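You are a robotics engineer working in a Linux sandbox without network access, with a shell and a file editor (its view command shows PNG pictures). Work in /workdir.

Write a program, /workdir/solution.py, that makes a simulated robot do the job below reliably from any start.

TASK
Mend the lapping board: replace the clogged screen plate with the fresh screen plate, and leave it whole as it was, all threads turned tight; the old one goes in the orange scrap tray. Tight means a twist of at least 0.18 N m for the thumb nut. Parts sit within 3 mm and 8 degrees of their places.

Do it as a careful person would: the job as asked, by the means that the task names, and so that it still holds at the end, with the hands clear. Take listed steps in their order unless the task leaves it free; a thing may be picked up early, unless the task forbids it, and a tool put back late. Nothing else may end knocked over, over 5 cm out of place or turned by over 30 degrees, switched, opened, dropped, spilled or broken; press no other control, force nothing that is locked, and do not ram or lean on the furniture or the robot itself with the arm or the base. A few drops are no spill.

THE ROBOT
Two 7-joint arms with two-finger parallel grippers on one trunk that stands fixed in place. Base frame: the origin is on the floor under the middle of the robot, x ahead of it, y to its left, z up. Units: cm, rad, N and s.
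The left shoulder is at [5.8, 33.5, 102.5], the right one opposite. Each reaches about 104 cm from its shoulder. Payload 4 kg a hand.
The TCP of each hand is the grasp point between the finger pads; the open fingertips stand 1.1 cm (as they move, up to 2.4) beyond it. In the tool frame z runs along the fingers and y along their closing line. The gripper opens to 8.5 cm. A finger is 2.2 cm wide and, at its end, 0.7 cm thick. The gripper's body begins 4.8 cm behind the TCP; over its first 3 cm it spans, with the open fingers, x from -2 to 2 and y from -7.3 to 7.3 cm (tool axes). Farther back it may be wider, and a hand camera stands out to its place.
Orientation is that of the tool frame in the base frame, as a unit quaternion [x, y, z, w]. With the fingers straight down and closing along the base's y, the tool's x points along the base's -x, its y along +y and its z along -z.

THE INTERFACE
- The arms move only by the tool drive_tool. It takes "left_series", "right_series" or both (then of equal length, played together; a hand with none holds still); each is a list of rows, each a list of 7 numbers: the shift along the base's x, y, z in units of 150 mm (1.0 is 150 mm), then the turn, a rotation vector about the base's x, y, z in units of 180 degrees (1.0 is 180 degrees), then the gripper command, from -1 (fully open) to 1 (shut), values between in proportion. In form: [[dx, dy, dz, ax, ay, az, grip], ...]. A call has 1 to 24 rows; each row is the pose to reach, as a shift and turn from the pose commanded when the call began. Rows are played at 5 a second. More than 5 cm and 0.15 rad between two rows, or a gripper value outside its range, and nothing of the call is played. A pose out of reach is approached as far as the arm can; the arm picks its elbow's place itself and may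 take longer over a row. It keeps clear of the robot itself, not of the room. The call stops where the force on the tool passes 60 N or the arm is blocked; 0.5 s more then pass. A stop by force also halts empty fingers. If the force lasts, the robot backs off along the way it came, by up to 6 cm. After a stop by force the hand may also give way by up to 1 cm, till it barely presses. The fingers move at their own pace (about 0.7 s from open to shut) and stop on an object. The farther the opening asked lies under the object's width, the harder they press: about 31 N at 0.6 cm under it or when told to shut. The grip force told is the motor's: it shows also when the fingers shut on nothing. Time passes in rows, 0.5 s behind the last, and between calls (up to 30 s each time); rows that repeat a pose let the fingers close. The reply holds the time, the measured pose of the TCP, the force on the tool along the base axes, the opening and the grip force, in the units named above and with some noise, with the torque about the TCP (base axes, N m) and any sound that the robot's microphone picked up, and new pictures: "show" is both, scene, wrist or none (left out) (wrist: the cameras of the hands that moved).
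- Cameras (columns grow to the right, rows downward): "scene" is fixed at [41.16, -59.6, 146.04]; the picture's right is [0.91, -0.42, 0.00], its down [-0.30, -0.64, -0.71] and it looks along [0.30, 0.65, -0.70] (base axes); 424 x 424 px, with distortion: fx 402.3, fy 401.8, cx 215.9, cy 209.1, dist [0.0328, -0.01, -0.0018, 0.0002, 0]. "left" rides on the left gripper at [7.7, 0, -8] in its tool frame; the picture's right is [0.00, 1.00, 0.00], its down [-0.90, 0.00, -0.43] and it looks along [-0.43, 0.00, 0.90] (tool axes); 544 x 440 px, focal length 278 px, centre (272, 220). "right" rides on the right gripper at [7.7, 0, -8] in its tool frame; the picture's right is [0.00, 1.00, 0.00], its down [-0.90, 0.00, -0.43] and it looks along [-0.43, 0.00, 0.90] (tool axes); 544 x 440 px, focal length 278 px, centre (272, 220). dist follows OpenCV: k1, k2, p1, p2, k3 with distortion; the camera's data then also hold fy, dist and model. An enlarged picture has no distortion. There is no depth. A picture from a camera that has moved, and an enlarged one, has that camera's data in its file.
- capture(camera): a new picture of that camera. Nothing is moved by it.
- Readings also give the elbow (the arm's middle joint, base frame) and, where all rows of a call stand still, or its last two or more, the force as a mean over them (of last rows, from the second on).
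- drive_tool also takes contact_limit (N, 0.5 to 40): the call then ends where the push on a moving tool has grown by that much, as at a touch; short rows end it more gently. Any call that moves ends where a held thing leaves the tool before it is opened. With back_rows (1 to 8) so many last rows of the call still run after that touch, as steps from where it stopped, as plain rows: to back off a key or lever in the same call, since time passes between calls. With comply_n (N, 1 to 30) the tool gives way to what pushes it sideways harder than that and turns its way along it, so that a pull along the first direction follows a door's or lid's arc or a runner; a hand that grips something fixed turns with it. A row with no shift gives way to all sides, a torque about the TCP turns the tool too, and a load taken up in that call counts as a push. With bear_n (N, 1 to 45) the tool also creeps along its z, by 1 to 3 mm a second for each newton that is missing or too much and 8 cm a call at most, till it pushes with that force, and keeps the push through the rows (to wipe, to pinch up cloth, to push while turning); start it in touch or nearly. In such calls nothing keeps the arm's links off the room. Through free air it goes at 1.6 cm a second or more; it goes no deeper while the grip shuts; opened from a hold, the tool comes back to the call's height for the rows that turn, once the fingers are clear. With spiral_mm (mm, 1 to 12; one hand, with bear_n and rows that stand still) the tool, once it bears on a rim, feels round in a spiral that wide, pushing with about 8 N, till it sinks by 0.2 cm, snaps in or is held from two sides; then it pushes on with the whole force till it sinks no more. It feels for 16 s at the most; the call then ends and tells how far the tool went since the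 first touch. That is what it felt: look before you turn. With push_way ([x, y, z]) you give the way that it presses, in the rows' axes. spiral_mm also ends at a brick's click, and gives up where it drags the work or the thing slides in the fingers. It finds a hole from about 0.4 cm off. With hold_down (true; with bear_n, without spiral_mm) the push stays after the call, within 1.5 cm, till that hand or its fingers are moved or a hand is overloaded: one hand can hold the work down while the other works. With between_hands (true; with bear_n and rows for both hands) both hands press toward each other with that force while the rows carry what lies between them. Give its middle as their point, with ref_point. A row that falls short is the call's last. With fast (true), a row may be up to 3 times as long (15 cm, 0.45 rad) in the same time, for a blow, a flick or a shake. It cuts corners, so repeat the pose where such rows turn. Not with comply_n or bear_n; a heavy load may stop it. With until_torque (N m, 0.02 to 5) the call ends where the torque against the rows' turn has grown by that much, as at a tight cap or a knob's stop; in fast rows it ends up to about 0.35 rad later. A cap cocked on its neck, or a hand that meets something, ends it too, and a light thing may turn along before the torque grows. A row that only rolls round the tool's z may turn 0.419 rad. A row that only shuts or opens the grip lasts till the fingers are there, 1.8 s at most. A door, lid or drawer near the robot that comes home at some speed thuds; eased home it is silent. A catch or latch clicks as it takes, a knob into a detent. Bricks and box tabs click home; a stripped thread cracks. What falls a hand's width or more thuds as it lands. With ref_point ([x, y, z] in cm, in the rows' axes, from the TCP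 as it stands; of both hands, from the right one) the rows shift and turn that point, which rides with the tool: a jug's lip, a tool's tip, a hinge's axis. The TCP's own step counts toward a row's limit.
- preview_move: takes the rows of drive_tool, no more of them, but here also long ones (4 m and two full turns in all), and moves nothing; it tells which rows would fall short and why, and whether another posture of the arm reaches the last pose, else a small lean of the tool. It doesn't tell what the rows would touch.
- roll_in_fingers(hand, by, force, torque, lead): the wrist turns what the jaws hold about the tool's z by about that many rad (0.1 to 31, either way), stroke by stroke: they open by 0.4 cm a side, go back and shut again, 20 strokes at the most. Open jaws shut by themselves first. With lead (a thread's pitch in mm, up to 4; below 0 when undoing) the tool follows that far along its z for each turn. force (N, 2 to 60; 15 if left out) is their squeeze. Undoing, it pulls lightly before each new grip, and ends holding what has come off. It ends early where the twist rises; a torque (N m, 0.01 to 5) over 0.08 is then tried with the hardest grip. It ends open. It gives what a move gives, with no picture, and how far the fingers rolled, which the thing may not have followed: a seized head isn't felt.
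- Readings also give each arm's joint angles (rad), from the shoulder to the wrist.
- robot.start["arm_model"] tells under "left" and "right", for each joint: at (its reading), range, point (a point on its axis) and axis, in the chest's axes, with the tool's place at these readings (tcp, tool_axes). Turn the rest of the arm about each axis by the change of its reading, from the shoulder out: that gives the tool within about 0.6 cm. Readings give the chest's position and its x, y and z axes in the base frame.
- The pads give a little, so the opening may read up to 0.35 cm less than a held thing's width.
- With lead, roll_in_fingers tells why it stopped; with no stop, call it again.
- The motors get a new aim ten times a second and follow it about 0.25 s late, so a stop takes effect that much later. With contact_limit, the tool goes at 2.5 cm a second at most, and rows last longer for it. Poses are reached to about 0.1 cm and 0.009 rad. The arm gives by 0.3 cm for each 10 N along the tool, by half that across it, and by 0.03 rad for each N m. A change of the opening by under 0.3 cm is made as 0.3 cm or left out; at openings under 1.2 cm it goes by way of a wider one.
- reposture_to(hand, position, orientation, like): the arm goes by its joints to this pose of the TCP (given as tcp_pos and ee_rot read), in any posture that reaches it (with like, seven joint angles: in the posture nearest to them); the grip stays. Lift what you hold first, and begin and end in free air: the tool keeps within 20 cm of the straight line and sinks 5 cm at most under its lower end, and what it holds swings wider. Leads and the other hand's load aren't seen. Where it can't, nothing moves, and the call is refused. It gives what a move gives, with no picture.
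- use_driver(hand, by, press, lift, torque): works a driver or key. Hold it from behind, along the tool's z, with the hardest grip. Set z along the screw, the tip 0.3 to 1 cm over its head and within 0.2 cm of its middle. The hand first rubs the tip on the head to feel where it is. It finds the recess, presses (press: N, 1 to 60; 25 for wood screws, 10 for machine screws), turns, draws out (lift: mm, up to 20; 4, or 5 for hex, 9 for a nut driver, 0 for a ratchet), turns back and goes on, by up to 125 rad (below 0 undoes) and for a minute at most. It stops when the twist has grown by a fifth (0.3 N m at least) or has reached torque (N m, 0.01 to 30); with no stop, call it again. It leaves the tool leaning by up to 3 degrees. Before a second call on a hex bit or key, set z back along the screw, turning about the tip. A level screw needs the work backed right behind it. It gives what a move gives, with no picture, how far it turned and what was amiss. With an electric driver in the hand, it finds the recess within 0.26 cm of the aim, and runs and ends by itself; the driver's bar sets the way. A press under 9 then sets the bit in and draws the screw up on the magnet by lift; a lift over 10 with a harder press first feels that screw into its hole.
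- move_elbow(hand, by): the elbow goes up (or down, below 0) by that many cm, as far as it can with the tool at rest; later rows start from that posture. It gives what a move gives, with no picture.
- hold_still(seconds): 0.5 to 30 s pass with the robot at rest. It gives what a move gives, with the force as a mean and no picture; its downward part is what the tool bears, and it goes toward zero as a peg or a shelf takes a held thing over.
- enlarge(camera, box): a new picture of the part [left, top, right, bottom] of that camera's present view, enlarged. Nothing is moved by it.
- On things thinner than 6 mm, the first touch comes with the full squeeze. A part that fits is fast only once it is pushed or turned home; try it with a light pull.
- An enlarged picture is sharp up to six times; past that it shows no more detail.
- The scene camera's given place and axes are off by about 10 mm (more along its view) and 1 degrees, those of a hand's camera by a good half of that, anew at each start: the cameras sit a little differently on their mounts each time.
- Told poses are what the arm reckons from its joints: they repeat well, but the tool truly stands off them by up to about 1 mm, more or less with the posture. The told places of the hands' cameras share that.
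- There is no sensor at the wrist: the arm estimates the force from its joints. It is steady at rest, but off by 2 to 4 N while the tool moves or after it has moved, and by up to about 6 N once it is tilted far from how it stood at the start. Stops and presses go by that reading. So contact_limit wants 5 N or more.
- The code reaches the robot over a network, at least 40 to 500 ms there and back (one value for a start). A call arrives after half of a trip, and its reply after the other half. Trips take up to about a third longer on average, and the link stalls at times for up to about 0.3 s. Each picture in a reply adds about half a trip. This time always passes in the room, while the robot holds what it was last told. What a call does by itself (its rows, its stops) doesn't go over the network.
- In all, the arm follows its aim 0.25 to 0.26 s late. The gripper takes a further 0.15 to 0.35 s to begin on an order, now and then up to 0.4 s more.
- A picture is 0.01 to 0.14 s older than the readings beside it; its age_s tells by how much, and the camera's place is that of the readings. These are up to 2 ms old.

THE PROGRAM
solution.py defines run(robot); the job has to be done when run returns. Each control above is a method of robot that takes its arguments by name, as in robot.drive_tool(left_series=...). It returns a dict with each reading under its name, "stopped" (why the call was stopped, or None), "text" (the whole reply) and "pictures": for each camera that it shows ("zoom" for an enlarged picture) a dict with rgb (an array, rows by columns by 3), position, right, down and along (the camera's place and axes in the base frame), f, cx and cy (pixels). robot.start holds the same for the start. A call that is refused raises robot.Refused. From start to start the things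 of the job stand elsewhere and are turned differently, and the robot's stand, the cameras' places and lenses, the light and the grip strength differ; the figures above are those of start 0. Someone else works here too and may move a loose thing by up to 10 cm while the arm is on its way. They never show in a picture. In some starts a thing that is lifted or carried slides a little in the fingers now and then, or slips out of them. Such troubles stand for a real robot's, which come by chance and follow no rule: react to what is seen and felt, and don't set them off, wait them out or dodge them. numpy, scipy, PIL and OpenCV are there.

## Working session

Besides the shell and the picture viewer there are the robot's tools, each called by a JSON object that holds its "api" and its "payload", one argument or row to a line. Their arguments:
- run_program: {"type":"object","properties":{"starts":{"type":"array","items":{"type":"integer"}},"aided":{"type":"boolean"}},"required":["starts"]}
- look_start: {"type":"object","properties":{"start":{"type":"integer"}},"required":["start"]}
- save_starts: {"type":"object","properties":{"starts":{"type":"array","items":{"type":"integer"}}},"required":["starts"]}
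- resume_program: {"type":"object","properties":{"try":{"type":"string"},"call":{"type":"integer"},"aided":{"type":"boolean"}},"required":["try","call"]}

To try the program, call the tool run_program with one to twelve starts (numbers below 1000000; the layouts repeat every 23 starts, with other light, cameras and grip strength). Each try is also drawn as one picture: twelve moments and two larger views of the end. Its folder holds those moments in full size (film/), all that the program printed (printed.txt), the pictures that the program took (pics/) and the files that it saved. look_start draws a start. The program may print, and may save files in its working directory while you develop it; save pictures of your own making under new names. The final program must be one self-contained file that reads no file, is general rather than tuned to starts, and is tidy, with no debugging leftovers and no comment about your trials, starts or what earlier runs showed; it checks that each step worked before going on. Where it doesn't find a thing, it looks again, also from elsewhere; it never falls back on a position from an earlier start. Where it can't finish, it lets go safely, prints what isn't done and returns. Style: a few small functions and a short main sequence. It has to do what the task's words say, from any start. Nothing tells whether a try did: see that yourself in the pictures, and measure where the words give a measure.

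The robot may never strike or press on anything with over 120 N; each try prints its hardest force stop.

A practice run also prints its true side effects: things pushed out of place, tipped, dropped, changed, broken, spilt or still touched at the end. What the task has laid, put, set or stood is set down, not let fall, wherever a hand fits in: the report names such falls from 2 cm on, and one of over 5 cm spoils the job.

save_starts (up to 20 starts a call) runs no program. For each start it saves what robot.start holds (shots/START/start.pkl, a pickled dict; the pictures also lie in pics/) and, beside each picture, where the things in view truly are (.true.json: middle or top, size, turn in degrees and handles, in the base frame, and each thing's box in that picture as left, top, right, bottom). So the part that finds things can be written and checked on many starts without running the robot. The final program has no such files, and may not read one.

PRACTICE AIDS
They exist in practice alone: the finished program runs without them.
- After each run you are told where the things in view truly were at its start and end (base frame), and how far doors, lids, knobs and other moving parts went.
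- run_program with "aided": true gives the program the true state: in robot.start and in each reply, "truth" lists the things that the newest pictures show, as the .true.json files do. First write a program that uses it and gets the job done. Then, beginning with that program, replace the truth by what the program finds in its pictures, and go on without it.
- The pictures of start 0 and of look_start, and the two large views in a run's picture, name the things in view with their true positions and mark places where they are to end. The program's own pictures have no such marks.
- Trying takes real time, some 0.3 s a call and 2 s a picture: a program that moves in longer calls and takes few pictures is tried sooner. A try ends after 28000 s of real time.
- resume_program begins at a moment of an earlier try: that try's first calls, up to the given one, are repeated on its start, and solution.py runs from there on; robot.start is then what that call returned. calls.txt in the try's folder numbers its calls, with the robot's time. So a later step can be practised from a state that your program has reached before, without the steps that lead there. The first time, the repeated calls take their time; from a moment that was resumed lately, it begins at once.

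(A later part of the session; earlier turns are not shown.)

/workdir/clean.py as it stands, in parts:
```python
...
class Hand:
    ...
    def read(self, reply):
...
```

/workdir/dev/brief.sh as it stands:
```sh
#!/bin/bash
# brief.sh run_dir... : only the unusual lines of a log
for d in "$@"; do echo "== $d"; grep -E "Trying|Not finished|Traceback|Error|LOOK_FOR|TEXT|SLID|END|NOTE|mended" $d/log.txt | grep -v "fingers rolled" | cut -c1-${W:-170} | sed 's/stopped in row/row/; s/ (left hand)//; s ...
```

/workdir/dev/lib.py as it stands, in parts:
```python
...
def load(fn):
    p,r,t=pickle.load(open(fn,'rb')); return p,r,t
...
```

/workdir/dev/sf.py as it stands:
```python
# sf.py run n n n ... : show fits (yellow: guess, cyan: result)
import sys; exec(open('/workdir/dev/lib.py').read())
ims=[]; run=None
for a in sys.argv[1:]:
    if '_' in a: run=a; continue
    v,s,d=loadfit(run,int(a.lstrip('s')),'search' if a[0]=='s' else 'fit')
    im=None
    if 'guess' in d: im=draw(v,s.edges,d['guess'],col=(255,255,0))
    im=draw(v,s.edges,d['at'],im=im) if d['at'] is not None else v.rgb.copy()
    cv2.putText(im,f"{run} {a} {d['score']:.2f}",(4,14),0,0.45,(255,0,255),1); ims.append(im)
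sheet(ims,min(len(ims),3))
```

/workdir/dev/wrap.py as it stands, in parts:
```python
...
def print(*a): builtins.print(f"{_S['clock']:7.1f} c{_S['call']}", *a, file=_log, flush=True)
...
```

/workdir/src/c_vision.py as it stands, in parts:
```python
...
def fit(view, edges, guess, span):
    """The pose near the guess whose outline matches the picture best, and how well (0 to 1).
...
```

{"api": "run_program", "payload": {
  "starts": [71,73,75,79,82,84,85,86,88,90],
  "aided": true
}}

```text
start 71: the program ran to its end; ended at 387 s after 166 calls; force stops 0; side effects: none; picture: runs/017_start71/film.png
truly, at the start (base frame, cm): lapping board middle [72.3, 12.7, 77.5], turned -108.0 degrees; fresh screen plate middle [78.9, 38.9, 75.6], turned -18.0 degrees; guide fence middle [72.3, 12.7, 78.0], turned -108.0 degrees; screen clamp middle [75.4, 22.2, 77.6], turned -108.0 degrees; nylon collar middle [75.4, 22.2, 79.4], turned -108.0 degrees; screen clamp middle [69.1, 3.2, 77.6], turned -108.0 degrees; nylon collar middle [69.1, 3.2, 79.4], turned -108.0 degrees; thumb nut middle [75.4, 22.2, 80.5], turned -108.0 degrees; thumb nut middle [69.1, 3.2, 80.5], turned -108.0 degrees; clogged screen plate middle [72.3, 12.7, 76.6], turned -108.0 degrees; orange scrap tray top [69.5, -15.0, 74.4], turned -90.0 degrees; scrap tray middle [69.5, -15.0, 75.4], turned -90.0 degrees; wax band pattern middle [64.9, -33.7, 76.3], turned -90.0 degrees; wax signet pattern middle [69.5, -33.7, 76.4], turned -90.0 degrees; wax band pattern middle [64.9, -37.9, 76.3], turned -90.0 degrees; wax signet pattern middle [69.5, -37.9, 76.4], turned -90.0 degrees
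truly, at the end (base frame, cm): lapping board middle [72.0, 12.9, 77.5], turned -107.0 degrees; fresh screen plate middle [78.9, 38.9, 75.6], turned -18.0 degrees; guide fence middle [72.0, 12.9, 78.0], turned -107.0 degrees; screen clamp middle [75.0, 22.5, 77.6], turned -107.0 degrees; nylon collar middle [75.0, 22.5, 79.4], turned -88.0 degrees; screen clamp middle [69.1, 3.3, 77.6], turned -107.0 degrees; nylon collar middle [69.1, 3.3, 79.4], turned -107.0 degrees; thumb nut middle [68.6, 31.9, 74.7], turned 40.0 degrees; thumb nut middle [69.1, 3.3, 80.5], turned -107.0 degrees; clogged screen plate middle [72.0, 12.9, 76.6], turned -107.0 degrees; orange scrap tray top [69.5, -15.0, 74.4], turned -90.0 degrees; wax band pattern middle [64.9, -42.1, 76.3], turned -90.0 degrees; wax band pattern middle [64.9, -37.9, 76.3], turned -90.0 degrees; wax band pattern middle [64.9, -33.7, 76.3], turned -90.0 degrees; wax signet pattern middle [69.5, -42.1, 76.4], turned -90.0 degrees; wax signet pattern middle [69.5, -37.9, 76.4], turned -90.0 degrees

start 73: the program ran to its end; ended at 1230 s after 502 calls; force stops 0; side effects: none; picture: runs/017_start73/film.png
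truly, at the start (base frame, cm): lapping board middle [73.1, 12.7, 77.5], turned -91.0 degrees; fresh screen plate middle [65.9, 30.5, 75.6], turned 3.0 degrees; guide fence middle [73.1, 12.7, 78.0], turned -91.0 degrees; screen clamp middle [73.3, 22.7, 77.6], turned -91.0 degrees; nylon collar middle [73.3, 22.7, 79.4], turned -91.0 degrees; screen clamp middle [72.8, 2.7, 77.6], turned -91.0 degrees; nylon collar middle [72.8, 2.7, 79.4], turned -91.0 degrees; thumb nut middle [73.3, 22.7, 80.5], turned -91.0 degrees; thumb nut middle [72.8, 2.7, 80.5], turned -91.0 degrees; clogged screen plate middle [73.1, 12.7, 76.6], turned -91.0 degrees; orange scrap tray top [69.5, -20.0, 74.4], turned -90.0 degrees; plate rest middle [65.9, 30.5, 74.6], turned -87.0 degrees; scrap tray middle [69.5, -20.0, 75.4], turned -90.0 degrees; wax band pattern middle [64.9, -38.7, 76.3], turned -90.0 degrees
truly, at the end (base frame, cm): lapping board middle [71.1, 12.7, 77.5], turned -101.0 degrees; fresh screen plate middle [71.2, 12.6, 76.6], turned -101.0 degrees; guide fence middle [71.1, 12.6, 78.0], turned -101.0 degrees; screen clamp middle [73.0, 22.5, 77.6], turned -101.0 degrees; nylon collar middle [72.9, 22.5, 79.4], turned -101.0 degrees; screen clamp middle [69.2, 2.8, 77.6], turned -100.0 degrees; nylon collar middle [69.1, 2.8, 79.4], turned -101.0 degrees; thumb nut middle [72.9, 22.5, 80.5], turned 52.0 degrees; thumb nut middle [69.2, 2.9, 80.5], turned 47.0 degrees; clogged screen plate middle [69.4, -20.1, 74.8], turned 180.0 degrees; orange scrap tray top [69.5, -19.9, 74.4], turned -90.0 degrees; wax band pattern middle [64.9, -38.7, 76.3], turned -90.0 degrees; wax signet pattern middle [69.5, -42.9, 76.4], turned -90.0 degrees; wax signet pattern middle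 [69.5, -38.7, 76.4], turned -90.0 degrees; wax signet pattern middle [69.5, -47.1, 76.4], turned -90.0 degrees; plate rest middle [66.0, 30.4, 74.6], turned -87.0 degrees

start 75: the program ran to its end; ended at 1208 s after 497 calls; force stops 0; side effects: none; picture: runs/017_start75/film.png
truly, at the start (base frame, cm): lapping board middle [62.1, 8.2, 77.5], turned -103.0 degrees; fresh screen plate middle [66.4, 34.9, 75.6], turned -13.0 degrees; guide fence middle [62.1, 8.2, 78.0], turned -103.0 degrees; screen clamp middle [64.4, 17.9, 77.6], turned -103.0 degrees; nylon collar middle [64.4, 17.9, 79.4], turned -103.0 degrees; screen clamp middle [59.7, -1.5, 77.6], turned -103.0 degrees; nylon collar middle [59.7, -1.5, 79.4], turned -103.0 degrees; thumb nut middle [64.4, 17.9, 80.5], turned -103.0 degrees; thumb nut middle [59.7, -1.5, 80.5], turned -103.0 degrees; clogged screen plate middle [62.1, 8.2, 76.6], turned -103.0 degrees; orange scrap tray top [69.5, -15.0, 74.4], turned -90.0 degrees; plate rest middle [66.4, 34.9, 74.6], turned -103.0 degrees; wax band pattern middle [64.9, -33.7, 76.3], turned -90.0 degrees; wax band pattern middle [64.9, -37.9, 76.3], turned -90.0 degrees; scrap tray middle [69.5, -15.0, 75.4], turned -90.0 degrees; wax signet pattern middle [69.5, -33.7, 76.4], turned -90.0 degrees
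truly, at the end (base frame, cm): lapping board middle [62.1, 8.2, 77.5], turned -104.0 degrees; fresh screen plate middle [62.0, 8.1, 76.6], turned -103.0 degrees; guide fence middle [62.0, 8.1, 78.0], turned -104.0 degrees; screen clamp middle [64.4, 18.0, 77.6], turned -103.0 degrees; nylon collar middle [64.4, 17.9, 79.4], turned -103.0 degrees; screen clamp middle [59.8, -1.6, 77.6], turned -104.0 degrees; nylon collar middle [59.7, -1.5, 79.4], turned -66.0 degrees; thumb nut middle [64.4, 17.9, 80.5], turned 39.0 degrees; thumb nut middle [59.7, -1.5, 80.5], turned 10.0 degrees; clogged screen plate middle [69.2, -15.0, 74.8], turned 180.0 degrees; orange scrap tray top [69.5, -15.0, 74.4], turned -90.0 degrees; wax band pattern middle [64.9, -42.1, 76.3], turned -90.0 degrees; wax band pattern middle [64.9, -37.9, 76.3], turned -90.0 degrees; wax band pattern middle [64.9, -46.3, 76.3], turned -90.0 degrees; wax band pattern middle [64.9, -33.7, 76.3], turned -90.0 degrees; wax signet pattern middle [69.5, -42.1, 76.4], turned -90.0 degrees

start 79: the program ran to its end; ended at 1382 s after 516 calls; force stops 0; side effects: none; picture: runs/017_start79/film.png
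truly, at the start (base frame, cm): lapping board middle [69.4, -5.6, 77.5], turned -104.0 degrees; fresh screen plate middle [74.0, 21.0, 75.6], turned -14.0 degrees; guide fence middle [69.4, -5.6, 78.0], turned -104.0 degrees; screen clamp middle [71.8, 4.1, 77.6], turned -104.0 degrees; nylon collar middle [71.8, 4.1, 79.4], turned -104.0 degrees; screen clamp middle [67.0, -15.3, 77.6], turned -104.0 degrees; nylon collar middle [67.0, -15.3, 79.4], turned -104.0 degrees; thumb nut middle [71.8, 4.1, 80.5], turned -104.0 degrees; thumb nut middle [67.0, -15.3, 80.5], turned -104.0 degrees; clogged screen plate middle [69.4, -5.6, 76.6], turned -104.0 degrees; orange scrap tray top [74.5, -30.0, 74.4], turned -90.0 degrees; scrap tray middle [74.5, -30.0, 75.4], turned -90.0 degrees; wax band pattern middle [69.9, -52.9, 76.3], turned -90.0 degrees
truly, at the end (base frame, cm): lapping board middle [68.4, -5.2, 77.5], turned -99.0 degrees; fresh screen plate middle [68.5, -5.3, 76.6], turned -99.0 degrees; guide fence middle [68.5, -5.1, 78.0], turned -99.0 degrees; screen clamp middle [70.0, 4.8, 77.6], turned -99.0 degrees; nylon collar middle [70.0, 4.7, 79.4], turned -98.0 degrees; screen clamp middle [67.0, -15.1, 77.6], turned -99.0 degrees; nylon collar middle [67.0, -15.1, 79.4], turned -92.0 degrees; thumb nut middle [70.0, 4.7, 80.5], turned -9.0 degrees; thumb nut middle [66.9, -15.1, 80.5], turned 68.0 degrees; clogged screen plate middle [74.8, -30.1, 74.8], turned 180.0 degrees; orange scrap tray top [74.5, -30.0, 74.4], turned -90.0 degrees; scrap tray middle [74.5, -30.0, 75.4], turned -90.0 degrees; pattern block middle [74.5, -55.0, 74.8], turned -90.0 degrees

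start 82: the program ran to its end; ended at 1132 s after 534 calls; force stops 0; side effects: none; picture: runs/017_start82/film.png
truly, at the start (base frame, cm): lapping board middle [68.8, 30.5, 77.5], turned -80.0 degrees; fresh screen plate middle [70.4, 49.4, 75.6], turned 9.0 degrees; guide fence middle [68.8, 30.5, 78.0], turned -80.0 degrees; screen clamp middle [67.1, 40.4, 77.6], turned -80.0 degrees; nylon collar middle [67.1, 40.4, 79.4], turned -80.0 degrees; screen clamp middle [70.6, 20.7, 77.6], turned -80.0 degrees; nylon collar middle [70.6, 20.7, 79.4], turned -80.0 degrees; thumb nut middle [67.1, 40.4, 80.5], turned -80.0 degrees; thumb nut middle [70.6, 20.7, 80.5], turned -80.0 degrees; clogged screen plate middle [68.8, 30.5, 76.6], turned -80.0 degrees; orange scrap tray top [69.5, -10.0, 74.4], turned -90.0 degrees; plate rest middle [70.4, 49.4, 74.6], turned -81.0 degrees; scrap tray middle [69.5, -10.0, 75.4], turned -90.0 degrees; wax band pattern middle [64.9, -28.7, 76.3], turned -90.0 degrees; wax signet pattern middle [69.5, -28.7, 76.4], turned -90.0 degrees; wax band pattern middle [64.9, -32.9, 76.3], turned -90.0 degrees
truly, at the end (base frame, cm): lapping board middle [68.8, 30.5, 77.5], turned -80.0 degrees; fresh screen plate middle [68.8, 30.6, 76.6], turned -80.0 degrees; guide fence middle [68.8, 30.5, 78.0], turned -80.0 degrees; screen clamp middle [67.1, 40.4, 77.6], turned -80.0 degrees; nylon collar middle [67.1, 40.3, 79.4], turned -81.0 degrees; screen clamp middle [70.6, 20.6, 77.6], turned -80.0 degrees; nylon collar middle [70.6, 20.7, 79.4], turned -82.0 degrees; thumb nut middle [67.1, 40.4, 80.5], turned 55.0 degrees; thumb nut middle [71.9, 9.5, 74.7], turned 20.0 degrees; clogged screen plate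 middle [69.6, -9.9, 74.8], turned -1.0 degrees; orange scrap tray top [69.5, -10.1, 74.4], turned -90.0 degrees; wax band pattern middle [64.9, -28.7, 76.3], turned -90.0 degrees; wax signet pattern middle [69.5, -32.9, 76.4], turned -90.0 degrees; pattern block middle [69.5, -35.0, 74.8], turned -90.0 degrees; wax signet pattern middle [69.5, -28.7, 76.4], turned -90.0 degrees; plate rest middle [70.5, 49.4, 74.6], turned -80.0 degrees

start 84: the program ran to its end; ended at 1252 s after 476 calls; force stops 0; side effects: none; picture: runs/017_start84/film.png
truly, at the start (base frame, cm): lapping board middle [66.9, 9.7, 77.5], turned -108.0 degrees; fresh screen plate middle [73.4, 36.0, 75.6], turned -18.0 degrees; guide fence middle [66.9, 9.7, 78.0], turned -108.0 degrees; screen clamp middle [70.0, 19.2, 77.6], turned -108.0 degrees; nylon collar middle [70.0, 19.2, 79.4], turned -108.0 degrees; screen clamp middle [63.7, 0.2, 77.6], turned -108.0 degrees; nylon collar middle [63.7, 0.2, 79.4], turned -108.0 degrees; thumb nut middle [70.0, 19.2, 80.5], turned -108.0 degrees; thumb nut middle [63.7, 0.2, 80.5], turned -108.0 degrees; clogged screen plate middle [66.9, 9.7, 76.6], turned -108.0 degrees; orange scrap tray top [74.5, -15.0, 74.4], turned -90.0 degrees; scrap tray middle [74.5, -15.0, 75.4], turned -90.0 degrees; wax band pattern middle [69.9, -33.7, 76.3], turned -90.0 degrees; wax signet pattern middle [74.5, -33.7, 76.4], turned -90.0 degrees; wax band pattern middle [69.9, -37.9, 76.3], turned -90.0 degrees; wax signet pattern middle [74.5, -37.9, 76.4], turned -90.0 degrees
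truly, at the end (base frame, cm): lapping board middle [66.9, 9.7, 77.5], turned -108.0 degrees; fresh screen plate middle [67.0, 9.8, 76.6], turned -108.0 degrees; guide fence middle [67.0, 9.8, 78.0], turned -108.0 degrees; screen clamp middle [70.0, 19.3, 77.6], turned -109.0 degrees; nylon collar middle [70.0, 19.2, 79.4], turned -71.0 degrees; screen clamp middle [63.7, 0.2, 77.6], turned -109.0 degrees; nylon collar middle [60.4, 9.7, 74.4], turned -75.0 degrees; thumb nut middle [70.0, 19.2, 80.5], turned 34.0 degrees; thumb nut middle [63.8, 0.2, 80.5], turned 2.0 degrees; clogged screen plate middle [74.4, -15.0, 74.8], turned -180.0 degrees; orange scrap tray top [74.6, -15.0, 74.4], turned -90.0 degrees; wax band pattern middle [69.9, -42.1, 76.3], turned -90.0 degrees; wax band pattern middle [69.9, -37.9, 76.3], turned -90.0 degrees; wax band pattern middle [69.9, -46.3, 76.3], turned -90.0 degrees; wax band pattern middle [69.9, -33.7, 76.3], turned -90.0 degrees; wax signet pattern middle [74.5, -42.1, 76.4], turned -90.0 degrees

start 85: the program ran to its end; ended at 1280 s after 567 calls; force stops 0; side effects: none; picture: runs/017_start85/film.png
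truly, at the start (base frame, cm): lapping board middle [72.7, 6.8, 77.5], turned -98.0 degrees; fresh screen plate middle [74.3, 33.8, 75.6], turned -8.0 degrees; guide fence middle [72.7, 6.8, 78.0], turned -98.0 degrees; screen clamp middle [74.0, 16.7, 77.6], turned -98.0 degrees; nylon collar middle [74.0, 16.7, 79.4], turned -98.0 degrees; screen clamp middle [71.4, -3.1, 77.6], turned -98.0 degrees; nylon collar middle [71.4, -3.1, 79.4], turned -98.0 degrees; thumb nut middle [74.0, 16.7, 80.5], turned -98.0 degrees; thumb nut middle [71.4, -3.1, 80.5], turned -98.0 degrees; clogged screen plate middle [72.7, 6.8, 76.6], turned -98.0 degrees; orange scrap tray top [69.5, -20.0, 74.4], turned -90.0 degrees; scrap tray middle [69.5, -20.0, 75.4], turned -90.0 degrees
truly, at the end (base frame, cm): lapping board middle [71.5, 6.7, 77.5], turned -103.0 degrees; fresh screen plate middle [71.5, 6.7, 76.6], turned 77.0 degrees; guide fence middle [71.5, 6.7, 78.0], turned -104.0 degrees; screen clamp middle [73.8, 16.4, 77.6], turned -103.0 degrees; nylon collar middle [73.8, 16.5, 79.4], turned -103.0 degrees; screen clamp middle [69.2, -3.1, 77.6], turned -103.0 degrees; nylon collar middle [69.2, -3.0, 79.4], turned -94.0 degrees; thumb nut middle [73.8, 16.5, 80.5], turned 38.0 degrees; thumb nut middle [69.2, -3.0, 80.5], turned 27.0 degrees; clogged screen plate middle [69.6, -20.2, 74.8], turned 180.0 degrees; orange scrap tray top [69.5, -20.0, 74.4], turned -90.0 degrees; wax band pattern middle [64.9, -42.9, 76.3], turned -90.0 degrees; wax band pattern middle [64.9, -38.7, 76.3], turned -90.0 degrees; wax signet pattern middle [69.5, -42.9, 76.4], turned -90.0 degrees; wax signet pattern middle [69.5, -38.7, 76.4], turned -90.0 degrees; pattern block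 middle [69.5, -45.0, 74.8], turned -90.0 degrees

start 86: the program ran to its end; ended at 1179 s after 490 calls; force stops 0; side effects: none; picture: runs/017_start86/film.png
truly, at the start (base frame, cm): lapping board middle [70.9, 9.2, 77.5], turned -97.0 degrees; fresh screen plate middle [68.4, 28.1, 75.6], turned -9.0 degrees; guide fence middle [70.9, 9.2, 78.0], turned -97.0 degrees; screen clamp middle [72.1, 19.1, 77.6], turned -97.0 degrees; nylon collar middle [72.1, 19.1, 79.4], turned -97.0 degrees; screen clamp middle [69.6, -0.8, 77.6], turned -97.0 degrees; nylon collar middle [69.6, -0.8, 79.4], turned -97.0 degrees; thumb nut middle [72.1, 19.1, 80.5], turned -97.0 degrees; thumb nut middle [69.6, -0.8, 80.5], turned -97.0 degrees; clogged screen plate middle [70.9, 9.2, 76.6], turned -97.0 degrees; orange scrap tray top [69.5, -15.0, 74.4], turned -90.0 degrees; plate rest middle [68.4, 28.1, 74.6], turned -99.0 degrees; scrap tray middle [69.5, -15.0, 75.4], turned -90.0 degrees; wax band pattern middle [64.9, -33.7, 76.3], turned -90.0 degrees; wax band pattern middle [64.9, -37.9, 76.3], turned -90.0 degrees; wax signet pattern middle [69.5, -33.7, 76.4], turned -90.0 degrees
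truly, at the end (base frame, cm): lapping board middle [70.2, 9.1, 77.5], turned -101.0 degrees; fresh screen plate middle [70.2, 9.1, 76.6], turned 79.0 degrees; guide fence middle [70.2, 9.1, 78.0], turned -100.0 degrees; screen clamp middle [72.1, 19.0, 77.6], turned -100.0 degrees; nylon collar middle [72.0, 18.9, 79.4], turned -101.0 degrees; screen clamp middle [68.3, -0.8, 77.6], turned -100.0 degrees; nylon collar middle [68.3, -0.7, 79.4], turned -70.0 degrees; thumb nut middle [72.0, 18.9, 80.5], turned 49.0 degrees; thumb nut middle [68.3, -0.8, 80.5], turned 71.0 degrees; clogged screen plate middle [69.6, -15.6, 74.8], turned 2.0 degrees; orange scrap tray top [69.7, -15.8, 74.4], turned -89.0 degrees; wax band pattern middle [64.9, -37.9, 76.3], turned -90.0 degrees; wax band pattern middle [64.9, -33.7, 76.3], turned -90.0 degrees; wax signet pattern middle [69.5, -37.9, 76.4], turned -90.0 degrees; wax signet pattern middle [69.5, -33.7, 76.4], turned -90.0 degrees; pattern block middle [69.5, -40.0, 74.8], turned -90.0 degrees

start 88: the program ran to its end; ended at 1252 s after 538 calls; force stops 0; side effects: none; picture: runs/017_start88/film.png
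truly, at the start (base frame, cm): lapping board middle [62.7, 5.6, 77.5], turned -109.0 degrees; fresh screen plate middle [69.3, 31.9, 75.6], turned -19.0 degrees; guide fence middle [62.7, 5.6, 78.0], turned -109.0 degrees; screen clamp middle [65.8, 15.1, 77.6], turned -109.0 degrees; nylon collar middle [65.8, 15.1, 79.4], turned -109.0 degrees; screen clamp middle [59.5, -3.9, 77.6], turned -109.0 degrees; nylon collar middle [59.5, -3.9, 79.4], turned -109.0 degrees; thumb nut middle [65.8, 15.1, 80.5], turned -109.0 degrees; thumb nut middle [59.5, -3.9, 80.5], turned -109.0 degrees; clogged screen plate middle [62.7, 5.6, 76.6], turned -109.0 degrees; orange scrap tray top [69.5, -20.0, 74.4], turned -90.0 degrees; scrap tray middle [69.5, -20.0, 75.4], turned -90.0 degrees; wax band pattern middle [64.9, -38.7, 76.3], turned -90.0 degrees; plate rest middle [69.3, 31.9, 74.6], turned -109.0 degrees
truly, at the end (base frame, cm): lapping board middle [62.7, 5.6, 77.5], turned -109.0 degrees; fresh screen plate middle [62.7, 5.6, 76.6], turned -109.0 degrees; guide fence middle [62.7, 5.6, 78.0], turned -109.0 degrees; screen clamp middle [65.9, 15.2, 77.6], turned -109.0 degrees; nylon collar middle [65.8, 15.1, 79.4], turned -109.0 degrees; screen clamp middle [59.4, -3.9, 77.6], turned -109.0 degrees; nylon collar middle [59.4, -3.9, 79.4], turned -105.0 degrees; thumb nut middle [65.8, 15.1, 80.5], turned 62.0 degrees; thumb nut middle [59.5, -3.9, 80.5], turned 22.0 degrees; clogged screen plate middle [69.2, -20.3, 74.8], turned -1.0 degrees; wax band pattern middle [64.9, -42.9, 76.3], turned -90.0 degrees; wax band pattern middle [64.9, -38.7, 76.3], turned -90.0 degrees; wax band pattern middle [64.9, -47.1, 76.3], turned -90.0 degrees; wax band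 pattern middle [64.9, -51.3, 76.3], turned -90.0 degrees; wax signet pattern middle [69.5, -42.9, 76.4], turned -90.0 degrees; wax signet pattern middle [69.5, -38.7, 76.4], turned -90.0 degrees

start 90: the program ran to its end; ended at 1451 s after 509 calls; force stops 0; side effects: none; picture: runs/017_start90/film.png
truly, at the start (base frame, cm): lapping board middle [69.0, 9.7, 77.5], turned -85.0 degrees; fresh screen plate middle [64.4, 36.4, 75.6], turned 5.0 degrees; guide fence middle [69.0, 9.7, 78.0], turned -85.0 degrees; screen clamp middle [68.0, 19.7, 77.6], turned -85.0 degrees; nylon collar middle [68.0, 19.7, 79.4], turned -85.0 degrees; screen clamp middle [70.0, -0.2, 77.6], turned -85.0 degrees; nylon collar middle [70.0, -0.2, 79.4], turned -85.0 degrees; thumb nut middle [68.0, 19.7, 80.5], turned -85.0 degrees; thumb nut middle [70.0, -0.2, 80.5], turned -85.0 degrees; clogged screen plate middle [69.0, 9.7, 76.6], turned -85.0 degrees; orange scrap tray top [69.5, -20.0, 74.4], turned -90.0 degrees; scrap tray middle [69.5, -20.0, 75.4], turned -90.0 degrees; wax band pattern middle [64.9, -38.7, 76.3], turned -90.0 degrees
truly, at the end (base frame, cm): lapping board middle [67.9, 9.5, 77.5], turned -90.0 degrees; fresh screen plate middle [67.9, 9.4, 76.6], turned -90.0 degrees; guide fence middle [67.9, 9.4, 78.0], turned -90.0 degrees; screen clamp middle [67.9, 19.5, 77.6], turned -89.0 degrees; nylon collar middle [67.9, 19.4, 79.4], turned -105.0 degrees; screen clamp middle [67.8, -0.6, 77.6], turned -90.0 degrees; thumb nut middle [67.9, 19.5, 80.5], turned -5.0 degrees; thumb nut middle [67.8, -0.5, 80.5], turned -64.0 degrees; clogged screen plate middle [69.0, -20.1, 74.8], turned 179.0 degrees; orange scrap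 tray top [69.5, -20.0, 74.4], turned -90.0 degrees; wax band pattern middle [64.9, -42.9, 76.3], turned -90.0 degrees; wax band pattern middle [64.9, -38.7, 76.3], turned -90.0 degrees; wax band pattern middle [64.9, -47.1, 76.3], turned -90.0 degrees; wax band pattern middle [64.9, -51.3, 76.3], turned -90.0 degrees; plate rest middle [64.5, 36.5, 74.6], turned -84.0 degrees; wax signet pattern middle [69.5, -42.9, 76.4], turned -90.0 degrees
```

```bash
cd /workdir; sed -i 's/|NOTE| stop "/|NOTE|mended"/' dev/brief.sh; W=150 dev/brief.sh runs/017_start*
```

```text
== runs/017_start71
   74.2 c25    TEXT ['left hand out of reach, approached as far as the arm can: row 11 (row 11: joint 1 at its end (1 is at the shoulder); short by 2.
   76.3 c27    TEXT ['left hand out of reach, approached as far as the arm can: row 1 (row 1: joint 1 at its end (1 is at the shoulder); short by 2.6 
   78.2 c29    TEXT ['left hand out of reach, approached as far as the arm can: row 1 (row 1: joint 1 at its end (1 is at the shoulder); short by 0.5 
   80.4 c31    TEXT ['left hand out of reach, approached as far as the arm can: row 1 (row 1: joint 1 at its end (1 is at the shoulder); short by 2.7 
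   82.3 c33    TEXT ['left hand out of reach, approached as far as the arm can: row 1 (row 1: joint 1 at its end (1 is at the shoulder); short by 0.7 
  100.7 c45 LOOK_FOR ['left', 'lapping board']
  104.3 c47    TEXT ['left hand out of reach, approached as far as the arm can: row 6 (row 6: joint 1 at its end (1 is at the shoulder); short by 0.3 
  280.4 c99 Trying again: the nylon collar lies amiss in the fingers.
  298.0 c110 Trying again: the nylon collar lies amiss in the fingers.
  315.0 c121 Trying again: the nylon collar lies amiss in the fingers.
  332.1 c132 Trying again: the nylon collar lies amiss in the fingers.
  349.5 c143 Trying again: the nylon collar lies amiss in the fingers.
  363.6 c152 Trying again: the nylon collar lies amiss in the fingers.
  380.6 c163 Trying again: the nylon collar lies amiss in the fingers.
  380.6 c163 Not finished: the nylon collar could not be taken off.
  386.9 c166 END
== runs/017_start73
  102.1 c44 LOOK_FOR ['left', 'lapping board']
  482.1 c179 SLID guide fence hand-frame [0.01, 0.0, -0.06] [-0.0, 0.4, 0.1]
  520.2 c201 SLID screen clamp hand-frame [0.12, 0.01, -0.14] [0.0, 1.4, -0.2]
  558.6 c223 SLID screen clamp hand-frame [0.09, -0.01, -0.11] [-0.0, 1.1, -0.1]
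  607.3 c247 SLID clogged screen plate hand-frame [0.02, 0.04, 0.14] [-0.0, 0.1, -0.1]
  691.5 c293 SLID screen clamp hand-frame [0.12, -0.02, -0.13] [-0.0, 1.2, 0.2]
  733.6 c319 SLID screen clamp hand-frame [-0.07, 0.01, 0.1] [0.0, -0.5, -0.1]
  773.1 c339 SLID guide fence hand-frame [0.01, -0.01, -0.08] [-0.0, 0.3, 0.1]
 1224.0 c500 The board is mended.
 1229.8 c502 END
== runs/017_start75
  444.6 c164 SLID guide fence hand-frame [-0.02, -0.0, 0.02] [0.0, -1.2, 0.1]
  486.0 c188 SLID screen clamp hand-frame [0.13, 0.02, -0.16] [0.0, 1.6, -0.4]
  574.2 c236 SLID clogged screen plate hand-frame [-0.01, -0.02, 0.31] [0.0, -0.6, -0.2]
  658.2 c283 SLID screen clamp hand-frame [-0.14, -0.01, 0.17] [0.0, -1.4, 0.0]
  699.4 c307 SLID screen clamp hand-frame [0.18, -0.0, -0.21] [-0.0, 1.8, -0.2]
  758.4 c341 SLID guide fence hand-frame [-0.01, 0.01, 0.04] [-0.0, -0.4, 0.2]
 1201.8 c495 The board is mended.
 1207.4 c497 END
== runs/017_start79
  111.6 c45 LOOK_FOR ['left', 'lapping board']
  526.0 c179 SLID guide fence hand-frame [0.0, 0.01, -0.16] [0.0, -0.5, -0.0]
  569.7 c200 SLID screen clamp hand-frame [0.06, -0.01, -0.09] [-0.0, 0.9, -0.1]
  617.4 c224 SLID screen clamp hand-frame [-0.05, 0.01, 0.13] [0.0, -1.4, 0.1]
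  667.2 c248 SLID clogged screen plate hand-frame [0.04, 0.08, -0.04] [0.0, 0.6, 0.5]
  826.6 c329 SLID screen clamp hand-frame [0.15, 0.0, -0.2] [0.0, 1.0, 0.0]
 1375.3 c514 The board is mended.
 1381.6 c516 END
== runs/017_start82
  413.5 c153 SLID guide fence hand-frame [0.0, 0.01, -0.14] [0.0, -0.8, 0.0]
  485.1 c194 SLID screen clamp hand-frame [0.17, 0.01, -0.19] [-0.0, 2.1, 0.1]
  512.5 c210 Trying again: the clogged screen plate lies amiss in the fingers.
  529.1 c221 Trying again: the clogged screen plate lies amiss in the fingers.
  545.5 c232 Trying again: the clogged screen plate lies amiss in the fingers.
  561.7 c243 Trying again: the clogged screen plate lies amiss in the fingers.
  578.4 c254 Trying again: the clogged screen plate lies amiss in the fingers.
  604.6 c269 SLID clogged screen plate hand-frame [-0.02, -0.03, 0.14] [-0.0, 0.3, -0.1]
  682.6 c313 SLID screen clamp hand-frame [0.1, -0.01, -0.13] [-0.0, 0.7, 0.0]
 1040.3 c477 Trying again: the fingers have not got the thumb nut.
 1044.7 c481 LOOK_FOR ['left', 'thumb nut']
 1046.8 c483 Trying again: the thumb nut was not where it was expected.
 1062.5 c491 Trying again: the fingers have not got the thumb nut.
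 1076.7 c500 Trying again: the fingers have not got the thumb nut.
 1092.1 c510 Trying again: the fingers have not got the thumb nut.
 1108.2 c520 Trying again: the fingers have not got the thumb nut.
 1123.6 c530 Trying again: the fingers have not got the thumb nut.
 1125.0 c531 Not finished: the thumb nut is not on the board.
 1131.6 c534 END
== runs/017_start84
  470.6 c163 SLID guide fence hand-frame [0.02, -0.01, -0.14] [-0.0, -0.8, -0.2]
  510.1 c185 SLID screen clamp hand-frame [-0.06, -0.0, 0.15] [0.0, -1.5, -0.2]
  702.5 c282 SLID screen clamp hand-frame [-0.03, 0.01, 0.08] [-0.0, -1.7, 0.0]
  748.8 c308 SLID screen clamp hand-frame [-0.12, 0.0, 0.19] [0.0, -1.5, -0.3]
 1245.0 c474 The board is mended.
 1251.4 c476 END
== runs/017_start85
  100.6 c45 LOOK_FOR ['right', 'lapping board']
  409.5 c142 SLID thumb nut hand-frame [-0.1, -0.0, 0.12] [0.0, 0.0, -0.0]
  593.4 c253 SLID clogged screen plate hand-frame [-0.11, 0.02, 0.22] [-0.0, -1.8, -0.1]
  761.2 c353 SLID guide fence hand-frame [0.06, 0.01, -0.07] [-0.0, 0.4, 0.2]
  810.9 c391 Trying again: the guide fence stopped short of its place.
  821.8 c396 SLID guide fence hand-frame [0.04, 0.0, 0.0] [-0.0, 1.7, 0.2]
 1274.9 c565 The board is mended.
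 1280.3 c567 END
== runs/017_start86
  101.2 c45 LOOK_FOR ['right', 'lapping board']
  468.0 c174 SLID guide fence hand-frame [-0.0, 0.01, -0.07] [0.0, 0.4, 0.2]
  537.7 c215 SLID screen clamp hand-frame [0.05, -0.01, -0.07] [0.0, 0.6, -0.3]
  655.6 c283 SLID screen clamp hand-frame [0.15, -0.0, -0.19] [-0.0, 1.1, 0.4]
 1018.5 c452 SLID thumb nut hand-frame [0.02, 0.02, -0.02] [-0.0, -3.2, 0.0]
 1173.8 c488 The board is mended.
 1179.3 c490 END
== runs/017_start88
  434.9 c167 SLID guide fence hand-frame [0.02, -0.04, -0.24] [0.0, -1.1, -0.5]
  555.1 c235 SLID clogged screen plate hand-frame [0.0, -0.04, 0.1] [-0.0, 0.2, -0.2]
  593.4 c257 Trying again: the fresh screen plate has left the fingers.
  597.5 c261 LOOK_FOR ['left', 'fresh screen plate']
  599.7 c263 Trying again: the fresh screen plate was not where it was expected.
  669.6 c302 SLID screen clamp hand-frame [-0.16, -0.0, 0.22] [0.0, -1.4, -0.0]
  716.8 c334 SLID screen clamp hand-frame [0.15, 0.01, -0.16] [-0.0, 0.5, 0.2]
 1246.3 c536 The board is mended.
 1251.7 c538 END
== runs/017_start90
  122.6 c47 LOOK_FOR ['right', 'lapping board']
  582.4 c186 SLID guide fence hand-frame [0.01, 0.01, -0.09] [-0.0, 0.6, 0.3]
  668.6 c228 SLID screen clamp hand-frame [0.06, -0.01, -0.08] [-0.0, 0.9, -0.0]
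  724.5 c252 SLID clogged screen plate hand-frame [0.45, 0.04, -0.87] [0.0, 3.8, 0.5]
  783.0 c279 SLID fresh screen plate hand-frame [0.02, 0.0, -0.51] [0.0, -2.2, 0.1]
  832.0 c303 SLID screen clamp hand-frame [0.22, -0.02, -0.26] [-0.0, 1.8, -0.1]
  899.6 c340 SLID screen clamp hand-frame [-0.06, 0.01, 0.09] [0.0, -0.9, -0.3]
 1269.9 c473 SLID thumb nut hand-frame [-0.06, 0.0, 0.08] [-0.0, 1.7, -0.0]
 1443.7 c507 The board is mended.
 1450.8 c509 END
```

```bash
cd /workdir; cat > dev/part.sh <<'EOF'
#!/bin/bash
# part.sh run t0 t1
grep -v -E "  stroke|LET_GO${X:+|$X}" /workdir/runs/$1/log.txt | awk -v a=$2 -v b=$3 '$1>=a && $1<=b' | sed 's/ | true/ |/; s/stopped in row/row/; s/ (left hand)//; s/ (right hand)//; s/-0\.0\([],]\)/0\1/g; s/\([[ ]\)0\.0\([],]\)/\10\2/g; s/, /,/g' | cut -c1-${W:-170}
EOF
chmod +x dev/part.sh; grep -n "COLLAR" runs/017_start84/log.txt | tail -9 | cut -c1-20; X=BOARD dev/part.sh 017_start84 850 960; X=BOARD dev/part.sh 017_start71 260 300;  X=BOARD dev/part.sh 017_start82 495 530; X=BOARD dev/part.sh 017_start82 1015 1065
```

```text
111:  449.7 c153   f
221:  811.1 c342   f
223:  821.3 c347   f
227:  831.9 c353   f
232:  845.8 c363   f
234:  849.4 c365   f
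236:  858.5 c369   f
240:  869.0 c375   f
245:  881.5 c384   f
  858.5 c368 TAKE ['nylon collar','[0.01,0,-1.72] [-180.0,0,0]']
  858.5 c369   fit87 COLLAR 0.70 [56.49,6.5,74.68] [-29.9,-1.8,-0.1] d=[-0.09,0,-0.12] [0,-1.7,0] | [56.5,6.3,74.4] yaw -119.0 tilt 0
  858.5 c369   -> left [56.57,6.46,76.52] [150.1,0,0.1] w 2.08 gf 38.6 stretch 57.7
  866.1 c373   fit89 STUD 0.94 [63.8,0.36,81.0] [-18.3,0,0] d=[-0.02,-0.06,0] [0,0,0] 
  869.0 c375   fit90 COLLAR 0.76 [63.76,0.36,82.96] [-18.2,-1.6,0.1] d=[-0.09,0,-0.12] [0,-1.7,0] | [63.8,0.2,82.7] yaw -108.0 tilt 0
  877.0 c379    stop left [63.8,0.4,81.51] F [0.1,0.2,2.1] w 2.08 row 11: contact
  878.4 c380   -> [63.8,0.4,81.5] [161.8,-0.1,-0.1]
  881.5 c384   fit92 COLLAR 0.80 [63.77,0.44,79.8] [-18.3,0,0] d=[-0.04,0,0] [0,0,0] | [63.7,0.3,79.4] yaw -108.0 tilt 0
  881.5 c384 MOUNT ['thumb nut',0.65]
  885.2 c386   fit93 NUT 0.78 [60.0,20.01,75.5] [157.5,0,0] d=[-0.02,-0.04,0] [0,0,0] | [60.0,19.9,74.7] yaw 49.0 tilt 0
  896.0 c390 TAKE ['thumb nut','[0.02,0,-1.02] [0,0,0]']
  896.0 c391   fit94 NUT 0.64 [59.96,20.05,75.44] [157.4,0.5,0] d=[0.04,0.01,-0.06] [0,0.5,0] | [60.0,19.9,74.8] yaw 49.0 tilt 0
  896.0 c391   -> left [60.02,20.03,76.52] [157.4,0,0] w 2.81 gf 39.2 stretch 56.1
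  903.3 c395   fit96 STUD 0.96 [70.02,19.35,81.0] [-18.3,0,0] d=[-0.02,-0.03,0] [0,0,0] 
  906.2 c397   fit97 NUT 0.65 [69.96,19.33,83.74] [161.6,0.2,0] d=[0.05,0,-0.07] [0,0.2,0] | [70.0,19.2,83.1] yaw 54.0 tilt 0
  910.7 c399    stop left [70.04,19.36,82.88] F [-0.4,-0.2,1.5] w 2.81 row 7: contact
  912.3 c400   -> [70.04,19.36,82.88] [162.1,0,0]
  915.4 c404   fit99 NUT 0.75 [70.03,19.36,81.82] [-18.4,0,0] d=[-0.03,-0.03,0.52] [0,0,0] | [70.0,19.2,81.1] yaw 54.0 tilt 0
  915.4 c404 TIGHTEN ['thumb nut']
  918.1 c407   fit101 NUT 0.75 [70.02,19.37,81.78] [-18.3,0,0] d=[-0.02,-0.04,0.48] [0,0,0] | [70.0,19.2,81.1] yaw 54.0 tilt 0
  260.8 c86    stop left [68.48,32.01,76.55] F [-0.8,-0.6,1.4] w 2.88 row 23: contact
  262.4 c87   -> [68.48,32.01,76.55] [157.4,0.1,-0.2]
  265.9 c90   fit19 NUT 0.74 [68.85,32.29,75.5] [157.4,0,0] d=[-0.23,-0.4,0] [0,0,0] | [68.6,31.9,74.7] yaw 40.0 tilt 0
  265.9 c90 PARK ['nylon collar']
  268.5 c93   fit21 COLLAR 0.85 [75.19,22.79,79.8] [-17.5,0,0] d=[0.01,-0.01,0] [0,0,0] | [75.0,22.4,79.4] yaw -107.0 tilt 0
  277.4 c97 TAKE ['nylon collar','[0.01,0,-1.72] [-180.0,0,0]']
  277.4 c98   fit22 COLLAR 0.25 [75.95,22.24,79.51] [-17.7,2.8,-0.3] d=[0.88,0.04,-0.3] [0,2.9,0] | [75.0,22.5,79.4] yaw -107.0 tilt 0
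  277.4 c98   -> left [75.1,22.48,81.52] [162.3,0.1,0.3] w 2.07 gf 30.9 stretch 70.9
  280.4 c99   -> [75.18,22.78,81.52] [162.6,0,0]
  280.4 c99 Trying again: the nylon collar lies amiss in the fingers.
  280.4 c99 PARK ['nylon collar']
  283.6 c102   fit23 COLLAR 0.86 [75.22,22.8,79.8] [-17.7,-0.1,-0.3] d=[0.02,0.35,0] [0,0,0] | [75.0,22.5,79.4] yaw -106.0 tilt 0
  294.8 c108 TAKE ['nylon collar','[0.02,0,-1.69] [-180.0,0,0]']
  294.8 c109   fit24 COLLAR 0.24 [75.98,22.35,79.44] [-17.6,1.5,-0.1] d=[0.88,0.11,-0.36] [0,1.0,0] | [75.0,22.5,79.4] yaw -105.0 tilt 0
  294.8 c109   -> left [75.15,22.5,81.49] [162.4,-0.5,0.1] w 2.07 gf 31.0 stretch 71.1
  298.0 c110   -> [75.15,22.5,81.49] [162.4,-0.5,0.1]
  298.0 c110 Trying again: the nylon collar lies amiss in the fingers.
  298.0 c110 PARK ['nylon collar']
  495.9 c199   -> [63.17,2.46,76.6] [157.6,2.1,0]
  499.0 c202   fit40 CLAMP 0.73 [63.23,2.49,75.2] [-22.4,0,0] d=[0.21,0.05,0] [0,0,-0.1] | [63.3,2.4,74.6] yaw -113.0 tilt 0
  499.0 c202 SCRAP ['clogged screen plate']
  502.6 c205   fit42 OLD_PLATE 0.84 [68.71,30.54,77.0] [-79.7,0,0] d=[-0.06,-0.02,0] [0,0,0] | [68.8,30.5,76.6] yaw -80.0 tilt 0
  510.6 c208 TAKE ['clogged screen plate','[0.72,0,-0.73] [180.0,28.6,0]']
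  510.6 c209   fit43 OLD_PLATE 0.85 [68.79,30.47,76.5] [-80.0,-1.8,0.1] d=[0.09,0.04,-0.5] [0,-1.9,-0.4] | [68.8,30.5,76.6] yaw -80.0 tilt 0
  510.6 c209   -> left [68.78,30.27,77.98] [100.3,28.5,-0.2] w 5.61 gf 31.1 stretch 61.4
  512.5 c210   -> [68.78,30.27,77.98] [100.3,28.5,-0.2]
  512.5 c210 Trying again: the clogged screen plate lies amiss in the fingers.
  512.5 c210 SCRAP ['clogged screen plate']
  515.5 c213   fit44 OLD_PLATE 0.84 [68.7,30.5,77.0] [-79.8,0.1,0.1] d=[0.04,-0.04,0] [0,0,-0.1] | [68.8,30.5,76.6] yaw -80.0 tilt 0
  527.5 c219 TAKE ['clogged screen plate','[0.67,0,-0.66] [180.0,28.6,0]']
  527.5 c220   fit45 OLD_PLATE 0.83 [68.7,30.45,76.5] [-80.1,-1.8,0.2] d=[0.06,0.04,-0.5] [0,-1.9,0] | [68.7,30.5,76.6] yaw -80.0 tilt 0
  527.5 c220   -> left [68.69,30.22,77.9] [99.8,28.5,-0.3] w 5.61 gf 30.6 stretch 61.3
  529.1 c221   -> [68.69,30.22,77.9] [99.8,28.5,-0.3]
  529.1 c221 Trying again: the clogged screen plate lies amiss in the fingers.
  529.1 c221 SCRAP ['clogged screen plate']
 1020.2 c465    stop left [67.0,40.45,82.11] F [0.2,-0.1,-3.7] w 4.19 the twist at the wrist rose to the torque asked for
 1020.2 c465    TEXT ['fingers rolled: 1.012','strokes: 4']
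 1025.3 c469   fit108 NUT 0.72 [66.98,40.37,81.24] [10.4,0,0] d=[-0.03,0.01,-0.06] [0,0,0] | [67.1,40.4,80.5] yaw 55.0 tilt 0
 1025.3 c469 MOUNT ['thumb nut',0.65]
 1028.5 c471   fit109 NUT 0.80 [66.48,10.48,75.5] [157.7,0,0] d=[0,-0.03,0] [0,0,0] | [66.5,10.4,74.7] yaw 23.0 tilt 0
 1040.3 c477 TAKE ['thumb nut','[0,0,-0.94] [0,0,0]']
 1040.3 c477 Trying again: the fingers have not got the thumb nut.
 1041.5 c478   -> [66.49,10.48,76.44] [157.7,-0.2,0]
 1041.5 c478 MOUNT ['thumb nut',0.65]
 1044.7 c481   fit110 NUT 0.02 [66.14,11.69,75.5] [157.7,0,0] d=[0.77,-0.99,0] [0,0,0] | [71.9,9.5,74.7] yaw 20.0 tilt 0
 1044.7 c481 LOOK_FOR ['left','thumb nut']
 1046.8 c483   search13 NUT 0.18 [59.68,-9.44,75.5] [8.3,0,0] 0.7s
 1046.8 c483   search14 NUT 0.19 [60.16,-8.6,76.7] [8.3,0,0] 0.7s
 1046.8 c483 Trying again: the thumb nut was not where it was expected.
 1046.8 c483 MOUNT ['thumb nut',0.65]
 1050.7 c485   fit111 NUT 0.42 [59.71,-9.59,76.7] [8.3,0,0] d=[-0.59,-0.92,0] [0,0,0] | [71.9,9.5,74.7] yaw 20.0 tilt 0
 1062.5 c491 TAKE ['thumb nut','[0.01,0,-1.0] [-150.0,0,0]']
 1062.5 c491 Trying again: the fingers have not got the thumb nut.
 1063.7 c492   -> [59.72,-9.59,77.7] [158.5,0.1,0]
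 1063.7 c492 MOUNT ['thumb nut',0.65]
```

```bash
cd /workdir; cat > dev/moves.py <<'EOF'
# moves.py run name : true places of the named thing through the saved fits
import sys,glob,pickle,re
run,name=sys.argv[1],sys.argv[2]
when={int(m.group(2)):m.group(1) for m in re.finditer(r'^\s*([\d.]+ c\d+)\s+fit(\d+)',open(f'/workdir/runs/{run}/log.txt').read(),re.M)}
known=[]
for f in sorted(glob.glob(f'/workdir/runs/{run}/fit*.pkl')):
    t=pickle.load(open(f,'rb'))['truth'] or []
    for x in t:
        if x['name']==name and 'centre' in x and not any(sum(abs(a-b) for a,b in zip(x['centre'],k))<0.35 for k in known[-2:]):
            known.append(x['centre']); n=int(f[-7:-4]); print(when.get(n),n,x['centre'],x['yaw'],x['tilt'])
EOF
python3 dev/moves.py 017_start84 "nylon collar" | tail -8; X=BOARD dev/part.sh 017_start84 1030 1260; python3 dev/moves.py 017_start90 "nylon collar" | tail -4
```

```text
831.9 c353 83 [56.5, 6.3, 74.4] -119.0 0
845.8 c362 84 [70.0, 19.2, 79.4] -71.0 0
866.1 c372 88 [57.0, 2.5, 85.4] -108.0 0
869.0 c375 90 [63.8, 0.2, 82.7] -108.0 0
881.5 c383 91 [70.0, 19.2, 79.4] -71.0 0
881.5 c383 91 [63.7, 0.3, 79.4] -108.0 0
1057.1 c424 102 [60.4, 9.7, 74.4] -75.0 0
1057.1 c425 103 [70.0, 19.2, 79.4] -71.0 0
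 1040.5 c420    stop left [70.01,19.39,82.19] F [-0.4,0.1,-0.2] w 4.32 the twist at the wrist rose to the torque asked for
 1040.5 c420    TEXT ['fingers rolled: 10.577','strokes: 5']
 1052.4 c421    stop left [70.01,19.38,82.19] F [0,-1.2,1.2] w 4.22 the twist at the wrist rose to the torque asked for
 1052.4 c421    TEXT ['fingers rolled: 0.017','strokes: 2']
 1057.1 c425   fit103 NUT 0.70 [70.01,19.26,81.23] [-18.3,0,0] d=[0.04,-0.11,-0.07] [0,0,0] | [70.0,19.2,80.5] yaw 34.0 tilt 0
 1057.1 c425 MOUNT ['thumb nut',0.65]
 1061.4 c427   fit104 NUT 0.79 [57.05,-6.92,75.5] [172.5,0,0] d=[-0.01,-0.01,0] [0,0,0] | [57.0,-7.1,74.7] yaw 14.0 tilt 0
 1073.2 c432 TAKE ['thumb nut','[0.01,0,-1.03] [0,0,0]']
 1073.2 c433   fit105 NUT 0.66 [57.04,-6.89,75.46] [172.7,0.2,0.2] d=[0.01,0.01,-0.04] [0,0.3,0] | [57.0,-7.0,74.8] yaw 14.0 tilt 0
 1073.2 c433   -> left [57.06,-6.88,76.53] [172.7,-0.1,0.2] w 2.84 gf 38.5 stretch 65.4
 1080.8 c437   fit107 STUD 0.93 [63.8,0.35,81.0] [-18.4,0,0] d=[-0.02,-0.04,0] [0,0,0] 
 1083.7 c439   fit108 NUT 0.68 [63.78,0.26,83.75] [161.9,0.2,-0.2] d=[0.02,0.01,-0.05] [0,0.1,0] | [63.7,0.1,83.1] yaw 3.0 tilt 1
 1092.5 c444    stop left [63.85,0.35,82.91] F [-0.7,-0.7,0.5] w 2.84 row 7: contact
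 1093.9 c445   -> [63.85,0.35,82.91] [161.7,0.1,0.3]
 1097.0 c449   fit110 NUT 0.74 [63.82,0.35,81.8] [-18.3,0,0] d=[-0.03,-0.05,0.5] [0,0,0] | [63.8,0.2,81.1] yaw 2.0 tilt 0
 1097.0 c449 TIGHTEN ['thumb nut']
 1100.0 c452   fit112 NUT 0.75 [63.79,0.33,81.78] [-18.3,0,0] d=[-0.03,-0.05,0.48] [0,0,0] | [63.8,0.2,81.1] yaw 2.0 tilt 0
 1228.7 c469    stop left [63.83,0.35,82.14] F [-1.6,0.1,0] w 4.32 the twist at the wrist rose to the torque asked for
 1228.7 c469    TEXT ['fingers rolled: 10.577','strokes: 5']
 1240.9 c470    stop left [63.82,0.38,82.15] F [-0.3,0.2,-0.1] w 4.19 the twist at the wrist rose to the torque asked for
 1240.9 c470    TEXT ['fingers rolled: 0.0','strokes: 2']
 1245.0 c474   fit114 NUT 0.71 [63.8,0.37,81.2] [-18.2,0,0] d=[-0.01,-0.06,-0.1] [0,0,0] | [63.8,0.2,80.5] yaw 2.0 tilt 0
 1245.0 c474 The board is mended.
 1251.4 c476 END
1026.7 c400 92 [67.9, 19.4, 79.4] -105.0 0
1030.2 c402 93 [67.9, -0.5, 82.7] -89.0 0
1041.4 c408 94 [67.9, -0.5, 79.4] -90.0 0
1041.4 c409 95 [67.9, 19.4, 79.4] -105.0 0
```

```bash
cd /workdir; python3 - <<'EOF'
import pickle
for n in (91,93,95,98,100,102,106,109):
    d=pickle.load(open(f'runs/017_start84/fit{n:03d}.pkl','rb'))
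    print(n,d['name'],[(x['centre'],x['yaw']) for x in d['truth'] if x['name']=='nylon collar'])
EOF
python3 dev/sf.py 017_start84 91 95 100 102 107 109; ls runs/017_start84/film
```

```text
91 BOARD [([70.0, 19.2, 79.4], -71.0), ([63.7, 0.3, 79.4], -108.0)]
93 NUT [([70.0, 19.2, 79.4], -71.0), ([63.7, 0.3, 79.4], -108.0)]
95 BOARD [([70.0, 19.2, 79.4], -71.0), ([63.7, 0.3, 79.4], -108.0)]
98 BOARD [([70.0, 19.2, 79.4], -71.0), ([63.7, 0.3, 79.4], -108.0)]
100 BOARD [([70.0, 19.2, 79.4], -71.0), ([63.7, 0.3, 79.4], -108.0)]
102 BOARD [([70.0, 19.2, 79.4], -71.0), ([60.4, 9.7, 74.4], -75.0)]
106 BOARD [([70.0, 19.2, 79.4], -71.0), ([60.4, 9.7, 74.4], -75.0)]
109 BOARD [([70.0, 19.2, 79.4], -71.0), ([60.4, 9.7, 74.4], -75.0)]
00_0s.png
01_53s.png
02_98s.png
03_126s.png
04_202s.png
05_285s.png
06_408s.png
07_569s.png
08_784s.png
09_918s.png
10_1095s.png
11_1252s.png
```

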